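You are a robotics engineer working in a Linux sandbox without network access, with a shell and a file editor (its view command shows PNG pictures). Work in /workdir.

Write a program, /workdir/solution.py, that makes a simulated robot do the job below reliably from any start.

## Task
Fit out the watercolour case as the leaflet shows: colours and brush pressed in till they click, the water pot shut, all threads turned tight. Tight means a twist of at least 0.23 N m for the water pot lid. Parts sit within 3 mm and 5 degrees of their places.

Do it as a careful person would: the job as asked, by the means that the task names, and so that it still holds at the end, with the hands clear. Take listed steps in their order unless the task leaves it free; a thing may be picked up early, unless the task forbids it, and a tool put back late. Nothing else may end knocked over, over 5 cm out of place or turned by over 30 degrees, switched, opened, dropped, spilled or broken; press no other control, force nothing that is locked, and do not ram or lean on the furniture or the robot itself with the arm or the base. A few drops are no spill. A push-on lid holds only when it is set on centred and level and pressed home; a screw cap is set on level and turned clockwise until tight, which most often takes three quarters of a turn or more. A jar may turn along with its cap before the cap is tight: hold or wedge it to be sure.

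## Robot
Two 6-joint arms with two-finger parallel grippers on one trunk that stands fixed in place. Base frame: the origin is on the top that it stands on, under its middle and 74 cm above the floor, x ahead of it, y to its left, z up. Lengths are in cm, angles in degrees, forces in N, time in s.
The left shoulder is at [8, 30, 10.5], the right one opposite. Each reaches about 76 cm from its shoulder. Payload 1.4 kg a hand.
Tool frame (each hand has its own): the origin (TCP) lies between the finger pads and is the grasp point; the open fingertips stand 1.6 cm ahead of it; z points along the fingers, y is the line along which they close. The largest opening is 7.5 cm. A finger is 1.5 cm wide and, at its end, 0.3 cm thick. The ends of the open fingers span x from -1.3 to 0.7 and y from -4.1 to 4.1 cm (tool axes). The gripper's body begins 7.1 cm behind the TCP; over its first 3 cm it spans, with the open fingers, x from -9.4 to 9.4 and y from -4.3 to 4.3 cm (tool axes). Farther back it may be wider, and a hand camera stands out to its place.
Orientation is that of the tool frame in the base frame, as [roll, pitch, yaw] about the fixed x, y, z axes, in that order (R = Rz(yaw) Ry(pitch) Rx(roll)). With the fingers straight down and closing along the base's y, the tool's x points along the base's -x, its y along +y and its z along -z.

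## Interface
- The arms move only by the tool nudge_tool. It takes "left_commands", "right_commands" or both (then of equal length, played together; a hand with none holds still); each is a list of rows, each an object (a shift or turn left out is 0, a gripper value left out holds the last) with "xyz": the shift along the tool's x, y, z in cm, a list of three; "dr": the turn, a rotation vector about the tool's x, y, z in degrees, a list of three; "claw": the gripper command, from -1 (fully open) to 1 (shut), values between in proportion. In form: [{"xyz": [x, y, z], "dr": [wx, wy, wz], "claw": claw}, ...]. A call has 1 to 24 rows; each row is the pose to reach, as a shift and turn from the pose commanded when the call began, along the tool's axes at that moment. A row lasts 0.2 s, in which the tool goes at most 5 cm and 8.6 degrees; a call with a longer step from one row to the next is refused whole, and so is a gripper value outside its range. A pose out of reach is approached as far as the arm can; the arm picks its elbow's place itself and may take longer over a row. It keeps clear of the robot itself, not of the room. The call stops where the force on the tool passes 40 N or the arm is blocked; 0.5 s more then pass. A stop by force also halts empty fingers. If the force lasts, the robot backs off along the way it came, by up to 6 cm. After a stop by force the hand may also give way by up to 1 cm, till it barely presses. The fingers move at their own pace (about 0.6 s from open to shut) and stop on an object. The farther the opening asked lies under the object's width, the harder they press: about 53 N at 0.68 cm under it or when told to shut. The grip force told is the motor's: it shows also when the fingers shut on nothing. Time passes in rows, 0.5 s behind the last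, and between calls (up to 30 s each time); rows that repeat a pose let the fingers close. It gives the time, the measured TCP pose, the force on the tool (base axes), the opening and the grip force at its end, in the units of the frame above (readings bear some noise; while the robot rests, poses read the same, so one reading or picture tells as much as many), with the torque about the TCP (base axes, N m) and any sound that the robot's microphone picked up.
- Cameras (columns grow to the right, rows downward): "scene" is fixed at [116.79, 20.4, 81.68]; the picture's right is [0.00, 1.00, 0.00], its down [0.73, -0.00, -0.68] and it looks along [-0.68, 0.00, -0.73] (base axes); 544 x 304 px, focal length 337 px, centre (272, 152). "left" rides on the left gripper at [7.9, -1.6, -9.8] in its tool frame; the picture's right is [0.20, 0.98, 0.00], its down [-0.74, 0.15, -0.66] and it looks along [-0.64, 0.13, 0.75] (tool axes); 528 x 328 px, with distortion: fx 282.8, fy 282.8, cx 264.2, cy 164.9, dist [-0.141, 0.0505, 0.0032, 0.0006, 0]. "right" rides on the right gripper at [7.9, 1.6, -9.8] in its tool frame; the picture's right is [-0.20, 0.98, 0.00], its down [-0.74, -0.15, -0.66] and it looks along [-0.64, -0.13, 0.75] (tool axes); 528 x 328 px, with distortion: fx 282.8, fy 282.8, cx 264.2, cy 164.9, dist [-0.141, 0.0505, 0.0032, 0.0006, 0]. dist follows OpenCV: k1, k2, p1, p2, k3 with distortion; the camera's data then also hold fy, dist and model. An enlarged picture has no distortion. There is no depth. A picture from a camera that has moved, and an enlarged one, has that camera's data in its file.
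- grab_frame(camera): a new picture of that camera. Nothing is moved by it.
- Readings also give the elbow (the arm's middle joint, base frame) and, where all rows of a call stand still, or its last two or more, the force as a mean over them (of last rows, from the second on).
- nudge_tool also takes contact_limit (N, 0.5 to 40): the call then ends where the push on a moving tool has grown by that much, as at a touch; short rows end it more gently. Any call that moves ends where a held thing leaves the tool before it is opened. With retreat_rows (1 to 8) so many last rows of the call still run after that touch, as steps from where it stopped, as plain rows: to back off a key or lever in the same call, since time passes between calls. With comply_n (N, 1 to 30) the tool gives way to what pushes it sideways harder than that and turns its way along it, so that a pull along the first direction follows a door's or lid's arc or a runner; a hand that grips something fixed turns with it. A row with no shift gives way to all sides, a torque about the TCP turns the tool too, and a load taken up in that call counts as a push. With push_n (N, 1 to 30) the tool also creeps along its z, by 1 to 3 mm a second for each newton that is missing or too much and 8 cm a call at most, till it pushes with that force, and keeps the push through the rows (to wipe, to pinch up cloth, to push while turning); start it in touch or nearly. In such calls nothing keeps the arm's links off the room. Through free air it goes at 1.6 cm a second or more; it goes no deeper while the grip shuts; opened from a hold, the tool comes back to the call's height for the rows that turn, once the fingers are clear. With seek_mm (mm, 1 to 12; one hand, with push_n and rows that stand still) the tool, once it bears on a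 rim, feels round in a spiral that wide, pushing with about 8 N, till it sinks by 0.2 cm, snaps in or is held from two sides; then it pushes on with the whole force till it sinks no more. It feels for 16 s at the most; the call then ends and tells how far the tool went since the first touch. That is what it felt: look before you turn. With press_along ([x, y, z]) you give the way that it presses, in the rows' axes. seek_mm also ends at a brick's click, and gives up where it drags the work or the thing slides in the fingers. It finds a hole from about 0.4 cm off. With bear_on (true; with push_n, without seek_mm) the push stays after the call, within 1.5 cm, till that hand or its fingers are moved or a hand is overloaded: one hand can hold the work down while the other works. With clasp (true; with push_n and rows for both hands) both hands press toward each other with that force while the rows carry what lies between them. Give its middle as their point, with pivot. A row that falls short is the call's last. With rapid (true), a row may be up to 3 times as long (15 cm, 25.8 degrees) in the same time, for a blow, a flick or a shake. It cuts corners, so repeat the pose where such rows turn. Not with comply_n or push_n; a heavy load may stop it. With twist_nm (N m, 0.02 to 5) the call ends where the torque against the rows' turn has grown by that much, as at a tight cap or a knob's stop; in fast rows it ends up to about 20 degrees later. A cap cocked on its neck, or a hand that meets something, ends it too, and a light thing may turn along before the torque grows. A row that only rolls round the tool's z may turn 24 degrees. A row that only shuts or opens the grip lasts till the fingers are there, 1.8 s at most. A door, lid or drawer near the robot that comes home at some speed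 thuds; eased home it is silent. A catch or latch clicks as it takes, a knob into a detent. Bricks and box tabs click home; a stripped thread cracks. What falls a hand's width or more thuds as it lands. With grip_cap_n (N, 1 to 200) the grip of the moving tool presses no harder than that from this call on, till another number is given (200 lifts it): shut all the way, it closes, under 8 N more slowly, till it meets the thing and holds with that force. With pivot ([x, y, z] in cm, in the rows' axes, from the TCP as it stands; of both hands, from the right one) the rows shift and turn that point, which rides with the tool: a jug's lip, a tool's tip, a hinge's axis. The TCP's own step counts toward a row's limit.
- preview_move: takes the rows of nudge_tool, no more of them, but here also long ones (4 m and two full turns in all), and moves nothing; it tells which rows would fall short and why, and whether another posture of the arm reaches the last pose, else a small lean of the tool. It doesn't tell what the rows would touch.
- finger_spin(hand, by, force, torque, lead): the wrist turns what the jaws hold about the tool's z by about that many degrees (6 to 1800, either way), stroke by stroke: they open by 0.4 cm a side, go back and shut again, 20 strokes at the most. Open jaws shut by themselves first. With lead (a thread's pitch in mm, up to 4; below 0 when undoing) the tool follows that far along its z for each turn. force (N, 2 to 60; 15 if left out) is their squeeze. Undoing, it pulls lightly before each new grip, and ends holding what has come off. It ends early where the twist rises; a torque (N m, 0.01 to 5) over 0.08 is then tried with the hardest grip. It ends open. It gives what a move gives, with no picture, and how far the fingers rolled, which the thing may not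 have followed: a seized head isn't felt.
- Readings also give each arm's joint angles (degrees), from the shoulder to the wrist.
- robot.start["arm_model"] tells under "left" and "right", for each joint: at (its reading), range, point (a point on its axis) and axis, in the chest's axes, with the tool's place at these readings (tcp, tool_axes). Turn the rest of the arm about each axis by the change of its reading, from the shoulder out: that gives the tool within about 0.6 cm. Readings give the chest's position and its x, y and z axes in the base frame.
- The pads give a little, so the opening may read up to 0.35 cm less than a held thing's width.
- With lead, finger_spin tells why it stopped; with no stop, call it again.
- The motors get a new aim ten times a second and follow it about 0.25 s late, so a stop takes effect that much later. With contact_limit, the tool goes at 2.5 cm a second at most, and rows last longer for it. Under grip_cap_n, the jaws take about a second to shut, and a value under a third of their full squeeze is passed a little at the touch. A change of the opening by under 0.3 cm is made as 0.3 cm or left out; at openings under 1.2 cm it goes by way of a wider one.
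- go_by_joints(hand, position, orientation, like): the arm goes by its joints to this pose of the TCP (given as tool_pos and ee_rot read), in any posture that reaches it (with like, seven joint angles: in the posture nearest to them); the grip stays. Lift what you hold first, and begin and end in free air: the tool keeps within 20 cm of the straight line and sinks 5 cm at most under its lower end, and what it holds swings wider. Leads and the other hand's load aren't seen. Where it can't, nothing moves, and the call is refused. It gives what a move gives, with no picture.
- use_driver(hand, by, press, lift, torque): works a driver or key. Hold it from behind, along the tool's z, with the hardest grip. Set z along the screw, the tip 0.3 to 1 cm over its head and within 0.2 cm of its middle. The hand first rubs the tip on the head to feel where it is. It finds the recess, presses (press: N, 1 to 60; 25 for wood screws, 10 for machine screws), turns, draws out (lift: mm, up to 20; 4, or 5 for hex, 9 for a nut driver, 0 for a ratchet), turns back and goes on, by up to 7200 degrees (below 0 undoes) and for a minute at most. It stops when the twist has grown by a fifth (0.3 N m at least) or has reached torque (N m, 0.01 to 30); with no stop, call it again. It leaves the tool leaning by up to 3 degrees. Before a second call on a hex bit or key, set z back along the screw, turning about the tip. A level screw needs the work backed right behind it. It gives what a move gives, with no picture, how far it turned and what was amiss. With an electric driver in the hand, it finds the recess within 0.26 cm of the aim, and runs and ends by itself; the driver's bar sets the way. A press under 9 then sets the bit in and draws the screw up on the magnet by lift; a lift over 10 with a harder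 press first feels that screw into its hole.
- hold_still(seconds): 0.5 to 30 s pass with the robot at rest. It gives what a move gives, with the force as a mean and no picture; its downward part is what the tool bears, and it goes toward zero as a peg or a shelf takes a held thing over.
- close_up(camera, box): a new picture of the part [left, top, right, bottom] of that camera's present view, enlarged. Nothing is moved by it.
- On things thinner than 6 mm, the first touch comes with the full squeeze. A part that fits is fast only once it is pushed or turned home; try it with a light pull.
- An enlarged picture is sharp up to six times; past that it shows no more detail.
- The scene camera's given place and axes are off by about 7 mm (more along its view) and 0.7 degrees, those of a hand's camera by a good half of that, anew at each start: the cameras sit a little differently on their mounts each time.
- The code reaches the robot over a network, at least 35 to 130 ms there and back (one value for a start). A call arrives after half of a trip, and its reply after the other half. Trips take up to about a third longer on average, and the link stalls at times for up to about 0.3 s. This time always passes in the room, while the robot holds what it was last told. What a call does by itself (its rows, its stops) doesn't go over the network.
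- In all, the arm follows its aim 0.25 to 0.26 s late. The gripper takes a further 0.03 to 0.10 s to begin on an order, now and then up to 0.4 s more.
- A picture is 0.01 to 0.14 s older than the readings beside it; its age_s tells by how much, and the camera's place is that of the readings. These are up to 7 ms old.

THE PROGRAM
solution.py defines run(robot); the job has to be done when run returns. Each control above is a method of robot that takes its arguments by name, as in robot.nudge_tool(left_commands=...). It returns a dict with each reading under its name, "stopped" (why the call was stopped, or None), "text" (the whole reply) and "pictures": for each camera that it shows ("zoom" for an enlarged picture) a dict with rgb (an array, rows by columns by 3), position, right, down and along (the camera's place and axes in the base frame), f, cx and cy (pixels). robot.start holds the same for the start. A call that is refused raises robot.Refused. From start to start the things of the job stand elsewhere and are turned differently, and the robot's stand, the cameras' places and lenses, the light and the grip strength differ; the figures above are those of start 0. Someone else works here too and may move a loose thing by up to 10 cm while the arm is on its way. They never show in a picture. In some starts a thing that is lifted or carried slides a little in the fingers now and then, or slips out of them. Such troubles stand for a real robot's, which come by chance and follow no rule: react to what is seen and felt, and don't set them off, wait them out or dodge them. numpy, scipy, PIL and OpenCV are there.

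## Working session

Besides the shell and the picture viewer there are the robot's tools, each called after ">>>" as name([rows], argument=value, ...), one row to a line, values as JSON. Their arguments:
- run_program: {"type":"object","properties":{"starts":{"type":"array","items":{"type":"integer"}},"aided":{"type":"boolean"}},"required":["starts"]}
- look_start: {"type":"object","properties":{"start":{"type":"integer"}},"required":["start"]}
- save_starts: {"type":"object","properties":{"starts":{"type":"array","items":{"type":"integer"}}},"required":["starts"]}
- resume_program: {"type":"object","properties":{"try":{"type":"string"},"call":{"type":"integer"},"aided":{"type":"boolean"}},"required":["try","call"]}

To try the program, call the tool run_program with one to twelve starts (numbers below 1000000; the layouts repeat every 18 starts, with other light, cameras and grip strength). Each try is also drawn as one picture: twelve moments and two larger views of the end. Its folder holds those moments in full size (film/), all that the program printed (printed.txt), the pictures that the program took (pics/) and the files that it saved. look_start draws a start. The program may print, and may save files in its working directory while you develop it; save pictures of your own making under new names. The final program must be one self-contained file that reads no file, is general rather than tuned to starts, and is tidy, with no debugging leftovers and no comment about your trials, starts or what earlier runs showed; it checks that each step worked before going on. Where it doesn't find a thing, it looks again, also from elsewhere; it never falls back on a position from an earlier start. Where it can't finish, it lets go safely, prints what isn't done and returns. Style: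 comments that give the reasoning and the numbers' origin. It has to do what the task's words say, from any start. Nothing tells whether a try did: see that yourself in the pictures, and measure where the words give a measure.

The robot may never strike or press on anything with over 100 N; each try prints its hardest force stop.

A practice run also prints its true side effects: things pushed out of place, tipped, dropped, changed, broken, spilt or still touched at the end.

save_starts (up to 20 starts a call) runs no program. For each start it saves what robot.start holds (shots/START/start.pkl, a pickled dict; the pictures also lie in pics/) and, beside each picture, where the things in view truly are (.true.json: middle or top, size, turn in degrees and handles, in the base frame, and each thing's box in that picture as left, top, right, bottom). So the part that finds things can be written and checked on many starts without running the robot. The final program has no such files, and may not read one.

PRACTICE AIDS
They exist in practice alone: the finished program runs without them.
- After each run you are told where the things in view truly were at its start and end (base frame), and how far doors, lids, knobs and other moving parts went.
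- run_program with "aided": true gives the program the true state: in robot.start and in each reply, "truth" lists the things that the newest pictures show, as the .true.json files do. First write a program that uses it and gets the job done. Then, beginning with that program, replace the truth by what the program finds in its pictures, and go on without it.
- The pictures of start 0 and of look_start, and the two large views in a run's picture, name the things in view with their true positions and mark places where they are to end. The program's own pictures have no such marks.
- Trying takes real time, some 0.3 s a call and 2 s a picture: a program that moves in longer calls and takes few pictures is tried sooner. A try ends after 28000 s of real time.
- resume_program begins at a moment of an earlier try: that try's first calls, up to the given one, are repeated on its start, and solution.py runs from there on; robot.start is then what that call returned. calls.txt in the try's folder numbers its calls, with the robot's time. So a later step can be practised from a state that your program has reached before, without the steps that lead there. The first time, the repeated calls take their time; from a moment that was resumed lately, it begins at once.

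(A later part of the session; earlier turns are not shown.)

```bash
cd /workdir && cat src/a_geometry.py src/b_things.py src/c1_view.py src/c3_held.py
```

```text
import contextlib
import itertools

import cv2
import numpy as np
from scipy.ndimage import gaussian_filter1d, map_coordinates
from scipy.optimize import least_squares, linear_sum_assignment
from scipy.spatial.transform import Rotation

# ======================================================================================
# Geometry. Lengths are in cm, angles in degrees; a pose is a 4x4 matrix, and most of the
# helpers also take stacks of them.
# ======================================================================================

inv, norm = np.linalg.inv, np.linalg.norm
UP = np.array([0.0, 0.0, 1.0])


class Trouble(Exception):
    """A step did not work; the message says which."""


def rot(axis, angle):
    """Rotation about the x, y or z axis (0, 1, 2)."""
    c, s = np.cos(np.radians(angle)), np.sin(np.radians(angle))
    i, j = (axis + 1) % 3, (axis + 2) % 3
    R = np.zeros(np.shape(angle) + (3, 3))
    R[..., axis, axis] = 1
    R[..., i, i], R[..., j, j], R[..., j, i], R[..., i, j] = c, c, s, -s
    return R


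def pose(R=np.eye(3), p=(0, 0, 0)):
    T = np.zeros(np.broadcast_shapes(np.shape(R)[:-2], np.shape(p)[:-1]) + (4, 4))
    T[..., :3, :3], T[..., :3, 3], T[..., 3, 3] = R, p, 1
    return T


def level(x, y, z=0.0, yaw=0.0):
    """An upright pose."""
    return pose(rot(2, yaw), np.stack(np.broadcast_arrays(x, y, z), -1))


def twist(x):
    """The pose of a shift x[:3] and a rotation vector x[3:6]."""
    return pose(cv2.Rodrigues(np.radians(np.asarray(x[3:6], float)))[0], x[:3])


def untwist(T):
    return np.concatenate([T[..., :3, 3], Rotation.from_matrix(T[..., :3, :3]).as_rotvec(degrees=True)], -1)


def carry(T, points):
    """Points (n, 3) or one point of the frame T, in the frame that T is given in."""
    points = np.asarray(points, float)
    if points.ndim == 1:
        return T[..., :3, :3] @ points + T[..., :3, 3]
    return points @ np.swapaxes(T[..., :3, :3], -1, -2) + T[..., None, :3, 3]


def shifted(T, by):
    return pose(T[..., :3, :3], T[..., :3, 3] + by)


def between(A, B, parts):
    """Poses at these parts of the straight way from A to B."""
    turn = Rotation.from_matrix(B[:3, :3] @ A[:3, :3].T).as_rotvec()
    parts = np.asarray(parts, float)[:, None]
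    return pose(Rotation.from_rotvec(turn * parts).as_matrix() @ A[:3, :3],
                A[:3, 3] + (B[:3, 3] - A[:3, 3]) * parts)


def bearing(v):
    return np.degrees(np.arctan2(v[..., 1], v[..., 0]))


def yaw_of(T):
    return bearing(T[..., :3, 0])


def upright(T):
    """The pose on the table under T."""
    return level(*T[:2, 3], 0, yaw_of(T))


def lean_of(T):
    return np.degrees(np.arccos(np.clip(T[..., 2, 2], -1, 1)))


def wrap(angle, period=360):
    return (angle + period / 2) % period - period / 2


def heading(angle):
    return rot(2, angle)[..., 0]


def grid(*axes):
    """All combinations of the values, as one flat array for each axis."""
    return [a.ravel() for a in np.meshgrid(*(np.asarray(a, float) for a in axes), indexing="ij")]


# The arm's links and joint ranges, as robot.start["arm_model"] gives them. The six joints are
# counted so that both arms share one model: waist, shoulder, elbow, wrist pitch, yaw and roll.
MIRROR = {"left": -1, "right": 1}
WAIST = {"left": np.array([6.0, 30.0, 10.5]), "right": np.array([6.0, -30.0, 10.5])}
SHOULDER, UPPER_ARM, FOREARM = np.array([2.0, 0, 0]), 26.4, np.array([24.5, 0, 6.0])
WRIST_LINK, WRIST_TO_TCP = np.array([0, 0, -7.4]), np.array([4.4, 0, 16.625])
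LOWEST = np.array([-148, -88, 13.8, -88, -88, -118])  # at 13.8 the elbow is straight
HIGHEST = np.array([148, 118, 175, 88, 88, 118])
FINGERS_DOWN = np.diag([-1.0, 1.0, -1.0])


def tool(point, azimuth, tilt=0.0, roll=0.0):
    """A tool pose: the fingers lean by tilt toward azimuth. At roll 0 they close along a level
    line and the camera rides on the side away from azimuth."""
    return pose(rot(2, azimuth) @ rot(1, -np.asarray(tilt)) @ FINGERS_DOWN @ rot(2, roll), point)


def links(base, q):
    """Shoulder, elbow and wrist points and the tool pose, for an arm with its waist at base."""
    q = np.moveaxis(np.asarray(q, float), -1, 0)
    waist = base[:3, :3] @ rot(2, q[0])
    shoulder = base[:3, 3] + waist @ SHOULDER
    elbow = shoulder + waist @ rot(1, q[1]) @ (UP * UPPER_ARM)
    wrist = elbow + waist @ rot(1, q[1] + q[2] - 90) @ FOREARM
    pitched = waist @ rot(1, q[1] + q[2] + q[3] - 180)
    R = pitched @ rot(0, -q[4]) @ FINGERS_DOWN @ rot(2, q[5])
    return shoulder, elbow, wrist, pose(R, wrist + pitched @ WRIST_LINK + R @ WRIST_TO_TCP)


def forward(base, q):
    return links(base, q)[3]


def inverse(base, T):
    """The joint angles for a tool pose, elbow up; NaN where the arm is too short."""
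    T = inv(base) @ T
    R = T[..., :3, :3]
    w = T[..., :3, 3] - R @ WRIST_TO_TCP
    waist = bearing(w)
    B = rot(2, -waist) @ R @ FINGERS_DOWN
    pitch = np.degrees(np.arctan2(B[..., 0, 2], B[..., 2, 2]))
    yaw = np.degrees(np.arcsin(np.clip(B[..., 1, 2], -1, 1)))
    roll = -np.degrees(np.arctan2(B[..., 1, 0], B[..., 1, 1]))
    w = (rot(2, -waist) @ w[..., None])[..., 0] - SHOULDER - rot(1, pitch) @ WRIST_LINK
    a, b = UPPER_ARM, norm(FOREARM)
    cosine = ((w ** 2).sum(-1) - a * a - b * b) / (2 * a * b)
    bend = np.arccos(np.where(np.abs(cosine) <= 1, cosine, np.nan))
    shoulder = np.degrees(np.arctan2(w[..., 0], w[..., 2])
                          - np.arctan2(b * np.sin(bend), a + b * np.cos(bend)))
    elbow = np.degrees(bend + np.arctan2(FOREARM[2], FOREARM[0]))
    return np.stack([waist, shoulder, elbow, wrap(pitch + 180 - shoulder - elbow), yaw, roll], -1)


def leeway(q):
    """How far the nearest joint is from the end of its range; negative when out of reach."""
    return np.nan_to_num(np.minimum(q - LOWEST, HIGHEST - q), nan=-99).min(-1)


def jacobian(base, q):
    """The TCP's shift and turn (base axes) for one degree of each joint, a column each."""
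    T, moved = forward(base, q), forward(base, q + 0.01 * np.eye(6))
    return untwist(pose(moved[:, :3, :3] @ T[:3, :3].T, moved[:, :3, 3] - T[:3, 3])).T / 0.01


# ======================================================================================
# The things of the job. Sizes are measured in pictures of them. The case's frame lies on the
# table under the middle of its board, with x along its length toward the ring.
# ======================================================================================

COLOURS = ["yellow", "orange", "red", "pink", "purple", "blue", "teal", "green", "brown", "black"]
# The leaflet lists the back row, then the front row, each from the ring's end.
ORDER = COLOURS[4::-1] + COLOURS[:4:-1]
ROUND = ["lid", "pot", "shut pot"]
LOOSE = COLOURS + ["brush"] + ROUND
BOARD = np.array([27.0, 15.0, 1.6])
WELLS = {name: np.array([-10.9 + 3.9 * (i % 5), 4.4 - 5.2 * (i // 5), 1.2])
         for i, name in enumerate(COLOURS)}
LABEL = np.array([1.73, 2.64])  # the colour on a well's floor
BLOCK = np.array([2.2, 3.2, 1.6])
SNAP = 0.1  # how far a block sinks below the well's floor as it clicks
PAINT = np.array([1.9, 2.9])  # the colour on a block's white top
RING, RING_RADIUS, RING_TOP = np.array([10.1, 2.6, 1.6]), 2.45, 2.7
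CLIPS, CLIP_TOP = np.array([[-4.3, -5.6, 0.0], [2.7, -5.6, 0.0]]), 3.0
POT_RADIUS, POT_HEIGHT, MOUTH_RADIUS = 2.0, 4.4, 1.58
LID_RADIUS, LID_HEIGHT = 2.1, 1.4
LID_SET, LID_SHUT = 4.1, 3.65  # the height of its lower rim when set on the pot, and when screwed down
PITCH = 0.32  # how far it sinks in a turn
HEIGHTS = {"lid": LID_HEIGHT, "pot": POT_HEIGHT, "shut pot": LID_SHUT + LID_HEIGHT, "brush": 1.2,
           **dict.fromkeys(COLOURS, BLOCK[2])}
# The brush's frame lies under its axis, halfway between the places that the clips take.
BRUSH_RADIUS, BRUSH_ENDS, HANDLE_END = 0.6, (-8.0, 9.3), 4.5
BRUSH_SEAT, REST_HEIGHT = np.array([-0.8, -5.6, 2.07]), 1.2
LEAFLET, LEAFLET_LEAN, LEAFLET_FOOT = np.array([42.0, 30.0]), 28.0, 19.3
FOOT_PLATE = np.array([7.2, 20.0])  # the dark plate that each arm stands on


def solid(T, centre, half, radius=0.0, margin=0.0):
    """An obstacle: a box in the frame T whose upright edges are rounded by radius."""
    return inv(T @ pose(p=centre)), np.array(half, float), radius, margin


def solids_of(name, T):
    """The obstacles that stand for a thing at the pose T."""
    if name == "case":
        return [solid(T, UP * BOARD[2] / 2, BOARD / 2),
                solid(T, RING, (0, 0, RING_TOP - RING[2]), RING_RADIUS)] + [
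                    solid(T, clip, (0.3, 0.85, CLIP_TOP)) for clip in CLIPS]
    if name == "leaflet":
        # It falls over at a touch and is only seen from afar, hence the margin.
        board = T @ pose(rot(0, -LEAFLET_LEAN))
        return [solid(board, UP * LEAFLET[1] / 2, (LEAFLET[0] / 2, 0.2, LEAFLET[1] / 2), 0, 1.5),
                solid(T, (0, LEAFLET_FOOT / 2, 0), (LEAFLET[0] / 2, LEAFLET_FOOT / 2, 0.4))]
    if name in ROUND:
        return [solid(T, UP * HEIGHTS[name] / 2, UP * HEIGHTS[name] / 2, POT_RADIUS if name == "pot" else LID_RADIUS)]
    if name == "brush":
        a, b = BRUSH_ENDS
        return [solid(T, ((a + b) / 2, 0, BRUSH_RADIUS), ((b - a) / 2, BRUSH_RADIUS, BRUSH_RADIUS))]
    if name == "rest":
        return [solid(T, (0, 0, 0.15), (4.1, 1.2, 0.15))] + [
            solid(T, (x, 0, 0.85), (0.6, 1.2, 0.85)) for x in (-3.5, 3.5)]
    return [solid(T, UP * BLOCK[2] / 2, BLOCK / 2)]


def balls_of(name):
    """Balls (x, y, z, radius) in a thing's frame that stand for it while it is carried."""
    if name == "brush":
        return np.array([[x, 0, BRUSH_RADIUS, BRUSH_RADIUS] for x in np.linspace(*BRUSH_ENDS, 12)])
    if name in ROUND:
        return np.array([[*(1.5 * heading(a))[:2], 0.6, 0.6] for a in range(0, 360, 45)])
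    return np.array([[x, y, 0.6, 0.6] for x in (-0.6, 0.6) for y in (-1.1, 0, 1.1)])


# ======================================================================================
# Seeing
# ======================================================================================

class View:
    """A picture with its camera, whose pose T is in the base frame."""

    def __init__(self, picture):
        self.rgb = np.ascontiguousarray(picture["rgb"], np.float32)
        self.size = np.array(self.rgb.shape[1::-1])
        u, _, v = np.linalg.svd(np.array([picture["right"], picture["down"], picture["along"]]).T)
        self.T = pose(u @ v, picture["position"])
        self.f = np.array([picture["f"], picture.get("fy", picture["f"])])
        self.centre = np.array([picture["cx"], picture["cy"]]) - 0.5  # pixels count from their middle
        self.dist = np.array(picture.get("dist", [0] * 5), float)
        self.blocked = np.zeros(self.rgb.shape[:2], bool)

    def block(self, centres, radii):
        """Mark the pixels that these balls cover."""
        mask = self.blocked.astype(np.uint8)
        for centre, radius in zip(centres, radii):
            cv2.circle(mask, np.clip(self.pixels(centre), -9999, 9999).astype(int).tolist(), int(radius * self.scale(centre)), 1, -1)
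        self.blocked = mask > 0

    @property
    def eye(self):
        return self.T[:3, 3]

    def pixels(self, points):
        """Where points of the base frame show; far off the picture if they are out of sight."""
        p = (points - self.eye) @ self.T[:3, :3]
        depth = np.maximum(p[..., 2], 1e-3)
        x, y = p[..., 0] / depth, p[..., 1] / depth
        r = np.minimum(x * x + y * y, 2.5)  # the lens's polynomial holds only in its field
        k1, k2, p1, p2, k3 = self.dist
        g = 1 + r * (k1 + r * (k2 + r * k3))
        return np.stack([x * g + 2 * p1 * x * y + p2 * (r + 2 * x * x),
                         y * g + 2 * p2 * x * y + p1 * (r + 2 * y * y)], -1) * self.f + self.centre

    def rays(self, pixels):
        K = np.array([[self.f[0], 0, self.centre[0]], [0, self.f[1], self.centre[1]], [0, 0, 1]])
        flat = cv2.undistortPointsIter(np.array(pixels, float).reshape(-1, 1, 2), K, self.dist, None,
                                       None, (cv2.TERM_CRITERIA_COUNT, 12, 0))[:, 0]
        return (np.c_[flat, np.ones(len(flat))] @ self.T[:3, :3].T).reshape(*np.shape(pixels)[:-1], 3)

    def on_plane(self, pixels, height):
        """The points at this height that the pixels show."""
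        rays = self.rays(pixels)
        return self.eye + rays * ((height - self.eye[2]) / np.minimum(rays[..., 2:], -1e-3))

    def shows(self, points, border=0):
        at = self.pixels(points)
        return ((at >= border) & (at <= self.size - 1 - border)).all(-1)

    def sample(self, pixels, image=None):
        """The colours (or the values of another image) at these pixels; NaN off the picture."""
        image = self.rgb if image is None else image
        at = pixels.reshape(-1, 2).T[::-1]
        planes = [map_coordinates(plane, at, order=1, cval=np.nan)
                  for plane in np.moveaxis(np.atleast_3d(image), -1, 0)]
        return np.stack(planes, -1).reshape(pixels.shape[:-1] + image.shape[2:])

    def scale(self, point):
        """Pixels per cm at a point, across the line of sight."""
        return self.f[0] / max((point - self.eye) @ self.T[:3, 2], 1.0)


def around(T, reach, step, turn=0, turn_step=1):
    """Upright poses on a grid round T."""
    span, turns = np.arange(-reach, reach + 1e-6, step), np.arange(-turn, turn + 1e-6, turn_step)
    x, y, yaw = grid(span, span, turns)
    return T @ level(x, y, 0, yaw)


def leaflet_marks():
    """Points of the leaflet's frame, and how blue it is there: white 1, tan 0.55, brown 0.1. It
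    carries six pictures and a title; blue tells its white from these and from the table alike."""
    x, z = grid(np.arange(-20, 21, 2), np.arange(-3, 30, 2))
    blue = np.where(z < 0, 0.55, 1.0)
    for across, up, width, height, slant, shade in (
            (-13.6, 19.2, 11, 5.2, -11, 0.1), (0, 18.8, 11, 5.6, -11, 0.55), (13.6, 19.0, 11, 5.2, -11, 0.55),
            (-13.4, 5.2, 11, 5.2, -11, 0.55), (0.1, 6.9, 11, 5.2, -11, 0.1), (13.7, 6.4, 12.6, 7, 0, 0.1),
            (-5.2, 29, 29, 2, 0, 0.65)):
        inside = np.abs(np.c_[x - across, z - up] @ rot(2, slant)[:2, :2]) - [width / 2, height / 2]
        blue += (shade - 1) * np.clip(0.5 - inside.max(1) / 2, 0, 1)
    return np.where(z[:, None] < 0, np.c_[x, z, 0 * x], np.c_[x, 0 * x, z] @ rot(0, -LEAFLET_LEAN).T), blue


def find_leaflet(views, guesses):
    """The leaflet's best pose near the guesses, and how well it matches (1 at best)."""
    points, blue = leaflet_marks()
    middle = carry(guesses[len(guesses) // 2], UP * 12)

    def plane(view):
        """The view's blue, blurred by 0.7 cm, without the arms and the dark grey fingers and mast."""
        grey = (view.rgb.max(2) < 80) & (np.ptp(view.rgb, axis=2) < 16)
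        known = (~grey & ~view.blocked).astype(np.float32)
        total, weight = (cv2.GaussianBlur(a, (0, 0), 0.7 * view.f[0] / norm(middle - view.eye))
                         for a in (view.rgb[..., 2] * known, known))
        return np.where(weight > 0.6, total / np.maximum(weight, 0.6), np.nan)

    def match(poses):
        """The correlation with the marks, weighted by how many of them each view shows."""
        total, counts = 0, 0
        for view, image in zip(views, planes):
            seen = view.sample(view.pixels(carry(poses, points)), image)
            known = ~np.isnan(seen)
            known &= (carry(inv(poses @ pose(rot(0, -LEAFLET_LEAN))), view.eye)[:, 1] < 0)[:, None]
            count, seen = known.sum(1, keepdims=True), np.nan_to_num(seen) * known
            a = (seen - seen.sum(1, keepdims=True) / np.maximum(count, 1)) * known
            b = (blue - (blue * known).sum(1, keepdims=True) / np.maximum(count, 1)) * known
            total += count[:, 0] * (a * b).sum(1) / np.sqrt(((a * a).sum(1) + 2e4) * ((b * b).sum(1) + 0.5))
            counts += count[:, 0]
        return total / (counts + 40)

    planes = [plane(view) for view in views]
    scores = np.concatenate([match(part) for part in np.array_split(guesses, len(guesses) // 2000 + 1)])
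    near = np.concatenate([around(guesses[k], 1.5, 0.5, 6, 2) for k in np.argsort(-scores)[:8]])
    scores = match(near)
    return near[scores.argmax()], scores.max()


def edges_of(name, eye):
    """The edges of a held thing that an eye (in its frame) can see, each as six points."""
    t = np.linspace(-1, 1, 6)[:, None]
    if name in COLOURS:
        # Front is the upright face toward the eye, which stays bright between the fingers. The
        # block's edges are rounded, so its outline lies a little inside its box.
        k = np.abs(eye[:2]).argmax()
        front, side = np.eye(3)[k] * np.sign(eye[k]), np.eye(3)[1 - k]
        depth, width, top = BLOCK[k] / 2, BLOCK[1 - k] / 2, UP * BLOCK[2]
        across, rim = t * side * (width - 0.4), (BLOCK[0] - PAINT[0]) / 2
        return np.array([top + front * (depth - rim) + across, top - front * (depth - 0.05) + across,
                         front * (depth - 0.05) + 0.05 * UP + across]
                        + [top + s * side * (width - rim) + front * (depth - 0.8 + 0.5 * t) for s in (1, -1)]
                        + [top / 2 * (1 + 0.6 * t) + s * side * (width - 0.02) + front * (depth - 0.02) for s in (1, -1)])

    # Round things: the near half of each lower rim, and the far part of the upper one.
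    def arcs(radius, height, angles):
        return [radius * heading(bearing(eye) + angle + 14 * t[:, 0]) + UP * height for angle in angles]

    if name == "pot":
        return np.array(arcs(MOUTH_RADIUS, POT_HEIGHT, (0, 30, -30, 60, -60, 165, -165)) + arcs(POT_RADIUS, 0.1, (0, 30, -30)))
    rims = arcs(LID_RADIUS, HEIGHTS[name] - LID_HEIGHT, (0, 30, -30, 58, -58)) + arcs(LID_RADIUS, HEIGHTS[name], (165, -165))
    return np.array(rims + arcs(POT_RADIUS, 0.1, (0, 30, -30) if name == "shut pot" else ()))


def find_in_hand(view, tool_pose, name, in_hand):
    """Where a thing sits between the fingers, which let it slide and tip only in their own plane,
    and how strong its edges are there (over 0.4 when it is seen)."""
    # Steps of colour count relative to the brightness around, so that shade doesn't matter.
    light = cv2.GaussianBlur(view.rgb.mean(2), (0, 0), 4)[..., None] + 25
    slopes = np.concatenate(np.gradient(cv2.GaussianBlur(view.rgb, (0, 0), 0.6), axis=(1, 0)), axis=2) / light
    pads = pose(p=(0, 0, 0.95))
    points = carry(inv(pads) @ in_hand, edges_of(name, carry(inv(tool_pose @ in_hand), view.eye)).reshape(-1, 3))
    sight = carry(inv(tool_pose @ pads), view.eye)
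    best, sight = np.zeros(4), sight / norm(sight)
    for steps, counts in (((0.1, 0.1, 0.1, 6), (10, 1, 8, 4)), ((0.04, 0.04, 0.05, 2), (3, 2, 3, 2)), ((0.02, 0.02, 0.02, 1), (2, 1, 2, 1))):
        slides = best + np.array(grid(*(step * np.arange(-n, n + 1) for step, n in zip(steps, counts)))).T
        moves = pads @ pose(rot(1, slides[:, 3]), slides[:, :3])
        at = view.pixels(carry(tool_pose @ moves, points)).reshape(len(moves), -1, 6, 2)
        along = np.gradient(at, axis=2)
        along /= norm(along, axis=-1, keepdims=True) + 1e-9
        seen = np.nan_to_num(view.sample(at, slopes))
        across = seen[..., :3] * along[..., 1:] - seen[..., 3:] * along[..., :1]
        strengths = np.sqrt(norm(across.mean(2), axis=-1))
        if name in COLOURS:  # a face that is seen edge on must not claim one step for both its edges
            apart = (at[:, 1:3] - at[:, :1]) * along[:, :1, :, ::-1]
            strengths[:, 1:3] *= np.clip(np.abs((apart[..., 0] - apart[..., 1]).mean(2)) / 3 - 0.5, 0, 1)
        strength = strengths.mean(1)
        # It most likely sits where it was gripped. A slide has to show clearly, most of all one
        # along the line of sight, which changes only its size in the picture.
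        k = (strength - 0.02 * np.minimum(np.abs(slides) / [0.3, 0.2, 0.15, 2], 2).sum(1)
             - 0.12 * np.abs(slides[:, :3] @ sight)).argmax()
        best = slides[k]
    return moves[k] @ inv(pads) @ in_hand, strength[k]
```

```bash
cd /workdir && cat src/c2_find.py
```

```text
# The paints as the cameras show them beside a white of 255.
PAINTS = np.array([[252, 240, 50], [250, 158, 32], [228, 42, 32], [251, 168, 210], [121, 53, 174],
                   [42, 87, 217], [32, 190, 194], [71, 165, 42], [155, 86, 38], [42, 38, 38]], float)


def unlikeness(rgb, white):
    """How far colours are from each of the ten paints; about 1 for a fair match. The hue counts
    most, as the exposure is only known roughly."""
    a, b = np.nan_to_num(rgb, nan=255.0)[..., None, :] * (255 / white) + 25, PAINTS + 25
    top, paint_top = a.max(-1, keepdims=True), b.max(-1, keepdims=True)
    return ((a / top - b / paint_top) ** 2).sum(-1) / 0.2 ** 2 + (np.log(top / paint_top)[..., 0] / 0.3) ** 2


def well_colours(filled):
    """Where the colour of each well lies in the case's frame, and its size."""
    return (np.array([WELLS[c] + UP * (BLOCK[2] - SNAP) * (c in filled) for c in COLOURS]),
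            np.array([PAINT if c in filled else LABEL for c in COLOURS]))


def find_case(view, guess, reach, turn, filled=()):
    """Search round the guess for the pattern of the ten wells' colours on the brown board. Gives
    the best pose and its score, to which each colour that is there adds about 0.7."""
    step, pad = 0.4, 36  # cells of a top view; no part of the board lies over 36 cells from its middle
    cells = int(reach / step)
    span = step * np.arange(-cells - pad, cells + pad + 1)
    x, y = np.meshgrid(span + guess[0, 3], span + guess[1, 3], indexing="ij")
    spots = well_colours(filled)[0]
    white = np.percentile(view.rgb.max(2), 97)
    tops = {z: view.sample(view.pixels(np.stack([x, y, 0 * x + z], -1))).astype(np.float32) for z in set(spots[:, 2])}
    planes = {z: np.exp(-unlikeness(top, white) / 2).astype(np.float32) for z, top in tops.items()}
    # A colour counts by how much it stands out from its surroundings, so plain wood gives nothing.
    maps = [planes[z][..., k] for k, z in enumerate(spots[:, 2])]
    maps = [np.maximum(cv2.blur(m, (3, 3)) - cv2.blur(m, (11, 11)), 0) ** 0.5 for m in maps]
    # The bare board adds up to 1.5; its green is 0.6 of its red, that of the table 0.8.
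    red, green, blue = np.moveaxis(np.nan_to_num(tops[min(tops)]), -1, 0)
    bare = [(x, y, 0) for x in (-11, -7, 0, 7, 11) for y in (-6, -4)] + [(x, y, 0) for x in (7, 12) for y in (-1, 6.4)]
    brown = cv2.blur(((green < 0.7 * red) & (green > 0.4 * red) & (blue < 0.8 * green) & (red > 50)).astype(np.float32), (3, 3))
    spots, maps = np.r_[spots, bare], maps + [brown * 1.5 / len(bare)] * len(bare)
    best, n = (guess, -1), 2 * cells + 1
    for yaw in yaw_of(guess) + np.arange(-turn, turn + 0.1, 2.5):
        offsets = np.round(spots @ rot(2, yaw).T / step).astype(int) + pad
        total = sum(m[i:i + n, j:j + n] for m, (i, j, _) in zip(maps, offsets))
        i, j = np.unravel_index(total.argmax(), total.shape)
        if total[i, j] > best[1]:
            best = level(x[i + pad, 0], y[0, j + pad], 0, yaw), total[i, j]
    return best


def rectangle(size, counts=(5, 7)):
    """Points on the sides of a level rectangle, clear of its corners, and the sides' normals."""
    points, normals = [], []
    for axis, count in ((1, counts[0]), (0, counts[1])):
        for sign, along in itertools.product((-1, 1), np.linspace(-0.78, 0.78, count)):
            normals.append(np.eye(3)[axis] * sign)
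            points.append((normals[-1] + np.eye(3)[1 - axis] * along) * np.r_[size, 0] / 2)
    return np.array(points), np.array(normals)


def across_outline(view, T, points, tangents, inside):
    """The pixels of an outline's points (in the frame T), and its normals in the picture,
    which point away from the points inside."""
    at = view.pixels(carry(T, points))
    along = view.pixels(carry(T, points + 0.01 * tangents)) - at
    across = np.c_[-along[:, 1], along[:, 0]] / (norm(along, axis=1)[:, None] + 1e-9)
    return at, across * np.sign(((at - view.pixels(carry(T, inside))) * across).sum(1))[:, None]


def scan(view, at, across, reach, inner, outer, image=None, least=0.5):
    """Look across an outline for a step from the colour inner toward the colour outer, by at least
    that part of the way. Gives the pixels found, and which of them can be trusted."""
    steps = np.arange(-np.ceil(reach) - 3, np.ceil(reach) + 3.1, 0.5)
    colours = view.sample(at[:, None] + across[:, None] * steps[:, None], image)
    shape = (len(at), colours.shape[2])
    inner, contrast = np.broadcast_to(inner, shape), np.broadcast_to(np.subtract(outer, inner), shape)
    size = np.maximum(norm(contrast, axis=1), 1)[:, None]
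    if image is None:
        # The hand's shade darkens a bright paint by a quarter in places; a line's inner end tells where.
        shade = ((colours[:, :3].mean(1) * inner).sum(1) + 60 ** 2) / ((inner ** 2).sum(1) + 60 ** 2)
        colours /= np.clip(np.nan_to_num(shade, nan=1), 0.75, 1.25)[:, None, None]
    mix = ((colours - inner[:, None]) * contrast[:, None]).sum(2) / size ** 2
    slope = np.nan_to_num(gaussian_filter1d(mix, 1.3, axis=1, order=1))
    # Of several steps the right one has the inner colour just behind it.
    behind = np.nan_to_num(norm(colours - inner[:, None], axis=2) / size, nan=9)
    behind = np.minimum(np.roll(behind, 4, axis=1), np.roll(behind, 6, axis=1))
    rows, k = np.arange(len(at)), (slope * (behind < 0.33))[:, 6:-6].argmax(1) + 6
    before, peak, after = slope[rows, k - 1], slope[rows, k], slope[rows, k + 1]
    offset = steps[k] + 0.25 * (after - before) / np.maximum(2 * peak - before - after, 1e-6)
    rise = np.max([mix[rows, k + d] for d in (2, 3, 4, 5)], axis=0)
    good = (peak > 0.045) & (peak >= np.maximum(before, after)) & (behind[rows, k] < 0.33) & (rise > least)
    return at + across * np.clip(offset, -reach - 1, reach + 1)[:, None], good


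class Fit:
    """A thing's pose T, fitted to the edges of a picture; share is the part of its outline that
    was found where it should be."""

    def __init__(self, view, T, edges, spread, reach, slack=1.0):
        """edges(T, reach) gives outline points in the thing's frame, their normals in the picture
        and what scan found. spread is how far T may be off (shifts and turns in its own frame),
        reach the same in pixels, and slack how many pixels the outline's shape may be off."""
        # A seventh unknown: blur moves an edge toward its dark side, by 0.35 pixels or so.
        spread, x = np.r_[np.maximum(spread, 1e-4), 0.12], np.zeros(7)
        self.T, self.share = T, 0.0
        for window in np.maximum((reach, reach / 2, 0, 0), slack + np.array([1.5, 1.5, 1.5, 0.5])):
            points, across, found, good = edges(self.T, window)
            self.agree = np.zeros(len(good), bool)
            if good.sum() < 6:
                return

            def misses(x):
                at = view.pixels(carry(T @ twist(x * spread), points[good]))
                return ((at - found[good]) * across[good]).sum(1) - 0.35 + x[6] * spread[6]

            # Gauss-Newton, with less weight on edges that lie far from the outline.
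            for _ in range(4):
                r = misses(x)
                J = np.array([misses(x + 0.01 * e) - r for e in np.eye(7)]).T / 0.01
                soft = max(0.3 * slack, 1.5 * np.median(np.abs(r)))
                weight = 1 / (1 + (r / soft) ** 2) / (2 * soft) ** 2
                H = J.T @ (J * weight[:, None])
                x = x - np.linalg.solve(H + np.eye(7), J.T @ (weight * r) + x)
            self.T = T @ twist(x * spread)
        r = np.abs(misses(x))
        self.agree[good] = r < slack
        self.share, self.error, self.strain = self.agree.mean(), np.median(r), norm(x)
        self.covariance = (inv(H + np.eye(7)) * np.outer(spread, spread))[:6, :6]


def colour_within(view, T, centre, size):
    x, y = grid(np.linspace(-0.25, 0.25, 3) * size[0], np.linspace(-0.3, 0.3, 5) * size[1])
    colours = view.sample(view.pixels(carry(T, centre + np.c_[x, y, 0 * x])))
    return np.median(np.nan_to_num(colours, nan=128), axis=0)


def white_round(view, T, centre, size):
    """The colour of the white rim, 0.15 cm wide, round a patch of paint."""
    points = np.concatenate([rectangle(size + k)[0] for k in (0.05, 0.15, 0.25)]) + centre
    colours = np.nan_to_num(view.sample(view.pixels(carry(T, points))))
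    return np.maximum(colours[np.argsort(-colours.min(1))[2:14]].mean(0), 1)


def fit_patches(view, T, centres, sizes, spread, reach, least=0.5):
    """Fit the outlines of white-rimmed patches of colour that lie level in the frame T."""
    sides = [rectangle(size) for size in sizes]
    points = np.concatenate([p + centre for (p, _), centre in zip(sides, centres)])
    normals, count = np.concatenate([n for _, n in sides]), len(sides[0][0])

    def edges(T, window):
        inner = np.array([colour_within(view, T, c, s) for c, s in zip(centres, sizes)])
        white = np.max([white_round(view, T, c, s) for c, s in zip(centres, sizes)], axis=0)
        at, across = across_outline(view, T, points, np.cross(UP, normals), points - 0.1 * normals)
        return points, across, *scan(view, at, across, window, np.repeat(inner, count, 0), white, None, least)

    return Fit(view, T, edges, spread, reach)


def fit_block(view, T, spread, reach):
    # The paint hides most of the far rim, so there the step is a small one.
    return fit_patches(view, T, [UP * BLOCK[2]], [PAINT], spread, reach, 0.3)


def paint_of(view, T):
    """How unlike each of the ten paints the top of the block at T is."""
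    paint, white = (f(view, T, UP * BLOCK[2], PAINT) for f in (colour_within, white_round))
    # Orange under a sheen is as pale as yellow in the shade, but their hues stay 8 degrees apart or more.
    hue, hues = (bearing(rgb @ heading(np.array([0, 120, 240]))) for rgb in (paint / white, PAINTS))
    off_hue = np.minimum((wrap(hue - hues) / 10) ** 2, 4) * (np.ptp(PAINTS, axis=1) > 50)
    return unlikeness(paint, white) + off_hue + 9 * (white.min() < 70)  # even in the shade its rim is brighter


# What is dark about the lid (all of it) and the pot (its mouth): circles, as (radius, height).
DARK = {"lid": [(LID_RADIUS, 0.0), (LID_RADIUS, LID_HEIGHT)], "pot": [(MOUTH_RADIUS, POT_HEIGHT)],
        "shut pot": [(LID_RADIUS, LID_SHUT), (LID_RADIUS, LID_SHUT + LID_HEIGHT)]}


def silhouette(view, T, name):
    """The points of the dark circles that lie on their common outline, and the outline's area."""
    spokes = heading(np.arange(0, 360, 10))
    points = np.concatenate([radius * spokes + UP * z for radius, z in DARK[name]])
    at = view.pixels(carry(T, points)).astype(np.float32)
    hull = cv2.convexHull(at, returnPoints=False)[:, 0]
    return points[hull], cv2.contourArea(at[hull])


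def fit_round(view, T, name, spread, reach):
    middle = UP * np.mean([z for _, z in DARK[name]])
    # The lid's side mirrors the table. Against the pot it is dark only in blue, in which the shade on the table is dark too.
    image, gain, step = (view.rgb[..., 2:], 1.6, 30) if name == "shut pot" else (view.rgb[..., 1:2], 2, 40)

    def edges(T, window):
        points = silhouette(view, T, name)[0]
        at, across = across_outline(view, T, points, np.cross(UP, points), 0 * points + middle)
        inner = np.median(np.nan_to_num(view.sample(view.pixels(carry(T, (points + middle) / 2)), image)))
        return points, across, *scan(view, at, across, window, [inner], [gain * inner + step], image)

    # The pot's rim, 0.2 cm wide, shines in some places and is dark in others.
    return Fit(view, T, edges, spread, reach, max(0.13 * view.scale(T[:3, 3]) * (name == "pot"), 1))


def redness(view):
    """Low for the brush's red handle, high for wood, white and dark things."""
    return 255 * (view.rgb[..., 1:2] + 12) / (view.rgb[..., :1] + 12)


def fit_brush(view, T, spread, reach):
    """Fit the red handle: its two long sides, where it is a plain cylinder, and both its ends."""
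    image, axis = redness(view), UP * BRUSH_RADIUS
    along = np.outer(np.linspace(BRUSH_ENDS[0] + 2.8, HANDLE_END - 0.4, 16), [1, 0, 0]) + axis

    def edges(T, window):
        eye = carry(inv(T), view.eye)
        side = np.cross([1, 0, 0], eye - axis)
        side /= norm(side)
        front = np.cross(side, [1, 0, 0])
        # At each end the outline follows the rim's near half, or the far half if that end faces the camera.
        rim = [np.cos(a) * front + np.sin(a) * side for a in np.radians([-30, -15, 0, 15, 30])]
        ends = [(x * np.eye(3)[0] + axis + radius * np.array(rim) * far, x * 0.9)
                for x, radius, far in ((BRUSH_ENDS[0], 0.45, -1 if eye[0] < BRUSH_ENDS[0] else 1),
                                       (HANDLE_END, BRUSH_RADIUS, 1))]
        points = np.concatenate([along + BRUSH_RADIUS * side, along - BRUSH_RADIUS * side] + [p for p, _ in ends])
        tangents = np.r_[np.tile([1, 0, 0], (32, 1)), np.tile(np.cross([1, 0, 0], rim), (2, 1))]
        inside = np.concatenate([along, along] + [p * [0, 1, 1] + [x, 0, 0] for p, x in ends])
        at, across = across_outline(view, T, points, tangents, inside)
        inner = np.percentile(np.nan_to_num(view.sample(view.pixels(carry(T, along)), image), nan=255), 20)
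        return points, across, *scan(view, at, across, window, [inner], [inner + 110], image)

    return Fit(view, T, edges, spread, reach)


def spots(view, image, thresholds, height, areas):
    """Spots of an image that lie under a threshold: their outlines in pixels, and on the plane at
    this height, if their area there is in range."""
    for threshold in thresholds:
        contours, nesting = cv2.findContours((image < threshold).astype(np.uint8), cv2.RETR_CCOMP, cv2.CHAIN_APPROX_NONE)
        for contour, nest in zip(contours, nesting[0] if contours else ()):
            contour = contour[:, 0]
            if nest[3] >= 0 or not 14 < len(contour) < 900 or contour.min() == 0 or (contour == view.size - 1).any():
                continue
            out = contour - contour.mean(0)  # a contour runs half a pixel inside the edge
            contour = (contour + 0.5 * out / np.maximum(norm(out, axis=1), 1)[:, None])[::len(out) // 60 + 1]
            flat = view.on_plane(contour, height)[:, :2].astype(np.float32)
            if areas[0] < cv2.contourArea(flat) < areas[1]:
                yield contour.astype(np.float32), flat


def grounded(view, T, height, ground=0.0):
    """The upright pose on the ground at which a thing's point of that height shows as it does at T."""
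    top = view.on_plane(view.pixels(carry(T, UP * height)), ground + height)
    return level(top[0], top[1], ground, yaw_of(T))


def find_blocks(view, hidden, fallen=False):
    """The blocks that stand upright on the table, or those that have fallen onto the case and lie
    higher and perhaps aslant, as (name, pose, misfit). hidden tells for a point whether something
    else is seen there."""
    found, tried = [], []
    ground, spread = (2.0, (1, 1, 1, 15, 15, 15)) if fallen else (0.0, (1, 1, 0.02 * view.eye[2], 1, 1, 15))
    for channel in (2, 1, 0):
        for _, flat in spots(view, view.rgb[..., channel], (50, 75, 100, 130, 165, 185, 205, 228), ground + BLOCK[2], (3, 8)):
            centre, sides, angle = cv2.minAreaRect(flat)
            T = level(*centre, ground, angle + 90 * (sides[0] > sides[1]))
            if (np.abs(np.sort(sides) / PAINT - 1).max() > 0.3 or cv2.contourArea(flat) < 0.74 * np.prod(sides)
                    or any(norm(T[:3, 3] - B[:3, 3]) < 1.5 for _, B, _ in found)
                    or sum(norm(T[:3, 3] - p) < 1 for p in tried) > 2 or hidden(carry(T, UP * BLOCK[2]))):
                continue
            tried.append(T[:3, 3])
            fit = fit_block(view, T, spread, 3 + 2 * fallen)
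            paint = paint_of(view, fit.T)
            best, second = np.sort(paint)[:2]
            if fit.share >= (0.85 if fallen else 0.7) and best < 5.5:  # three sides make 0.8
                T = fit.T if fallen else grounded(view, fit.T, BLOCK[2])
                found.append((COLOURS[paint.argmin()], T, 0.3 * best + max(2.5 + best - second, 0)))
    return found


def find_round(view, hidden, names, known):
    """Which of these round things stand on the table, as (name, pose, misfit). From straight
    above the lid looks like the pot's mouth; their known poses then tell them apart."""
    def rank(fit):
        name, T, misfit = fit
        return misfit - 0.5 * (name in known and norm(known[name][:2, 3] - T[:2, 3]) < 1.5)

    found = []
    for contour, flat in spots(view, view.rgb.max(2), (45, 65, 90, 115), 1.0, (5, 45)):
        area, fits = cv2.contourArea(contour), []
        if area < 0.9 * cv2.contourArea(cv2.convexHull(contour)):
            continue
        for name in names:
            height = np.mean([z for _, z in DARK[name]])
            top = view.on_plane(np.array(cv2.minAreaRect(contour)[0]), height)
            T = level(top[0], top[1])
            if abs(np.log(area / silhouette(view, T, name)[1])) < 0.3 and not hidden(top):
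                fit = fit_round(view, T, name, (1, 1, 0.025 * view.eye[2], 0, 0, 0), 3)
                if fit.share > 0.75 and fit.strain < 5:
                    fits.append((name, grounded(view, fit.T, height), fit.error + 1 - fit.share + 0.05 * fit.strain))
        found += sorted(fits, key=rank)[:1]
    return found


def shows_hair(view, T):
    """Whether the brush's hair is where this pose puts it: brown, and darker than both its sides."""
    x, y = grid([6.8, 7.2, 7.6], [0, -1.3, 1.3])
    hair, left, right = view.sample(view.pixels(carry(T, np.c_[x, y, 0 * x + BRUSH_RADIUS]))).reshape(3, 3, 3).mean(0)
    return hair[0] > 1.3 * hair[2] and hair[1] < 0.75 * left[1] and hair[1] < 0.75 * right[1]


def find_brush(view, hidden, height):
    """The brush, if it lies this high, as (name, pose, misfit)."""
    found, length = [], HANDLE_END - BRUSH_ENDS[0]
    for _, flat in spots(view, redness(view)[..., 0], (90, 110, 130), height + BRUSH_RADIUS, (8, 32)):
        centre, sides, angle = cv2.minAreaRect(flat)
        if abs(max(sides) / length - 1) > 0.18 or min(sides) > 2.8 or hidden(np.r_[centre, height + BRUSH_RADIUS]):
            continue
        for turn in (0, 180):
            T = level(*centre, height, angle + 90 * (sides[0] < sides[1]) + turn) @ level(-(HANDLE_END + BRUSH_ENDS[0]) / 2, 0)
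            fit = fit_brush(view, T, (1, 1, 0.5, 0, 0.5, 5), 4)
            if fit.share > 0.6 and shows_hair(view, fit.T):
                found.append(("brush", grounded(view, fit.T, BRUSH_RADIUS, height), 1 - fit.share))
    return found


def find_foot_plates(view):
    """The shift in pixels that lays the outlines of the arms' dark foot plates onto the picture."""
    points, normals = rectangle(FOOT_PLATE, (4, 10))
    inner, outer = (view.pixels(np.concatenate([points + k * normals + at * [1, 1, 0] + 0.5 * UP for at in WAIST.values()]))
                    for k in (-0.7, 0.7))
    shifts = np.array(grid(*[np.arange(-16, 16.1, 0.5)] * 2)).T  # three times the camera's 0.7 degrees
    inner, outer = (view.sample(at + shifts[:, None]) for at in (inner, outer))
    wood = np.clip((outer[..., 0] - outer[..., 2]) / 40, 0, 1)
    score = np.nansum(np.clip(outer[..., 0] / (inner[..., 0] + 20) - 1, 0, 1) * wood, axis=1)
    return shifts[(score - (shifts ** 2).sum(1) / 100).argmax()]
```

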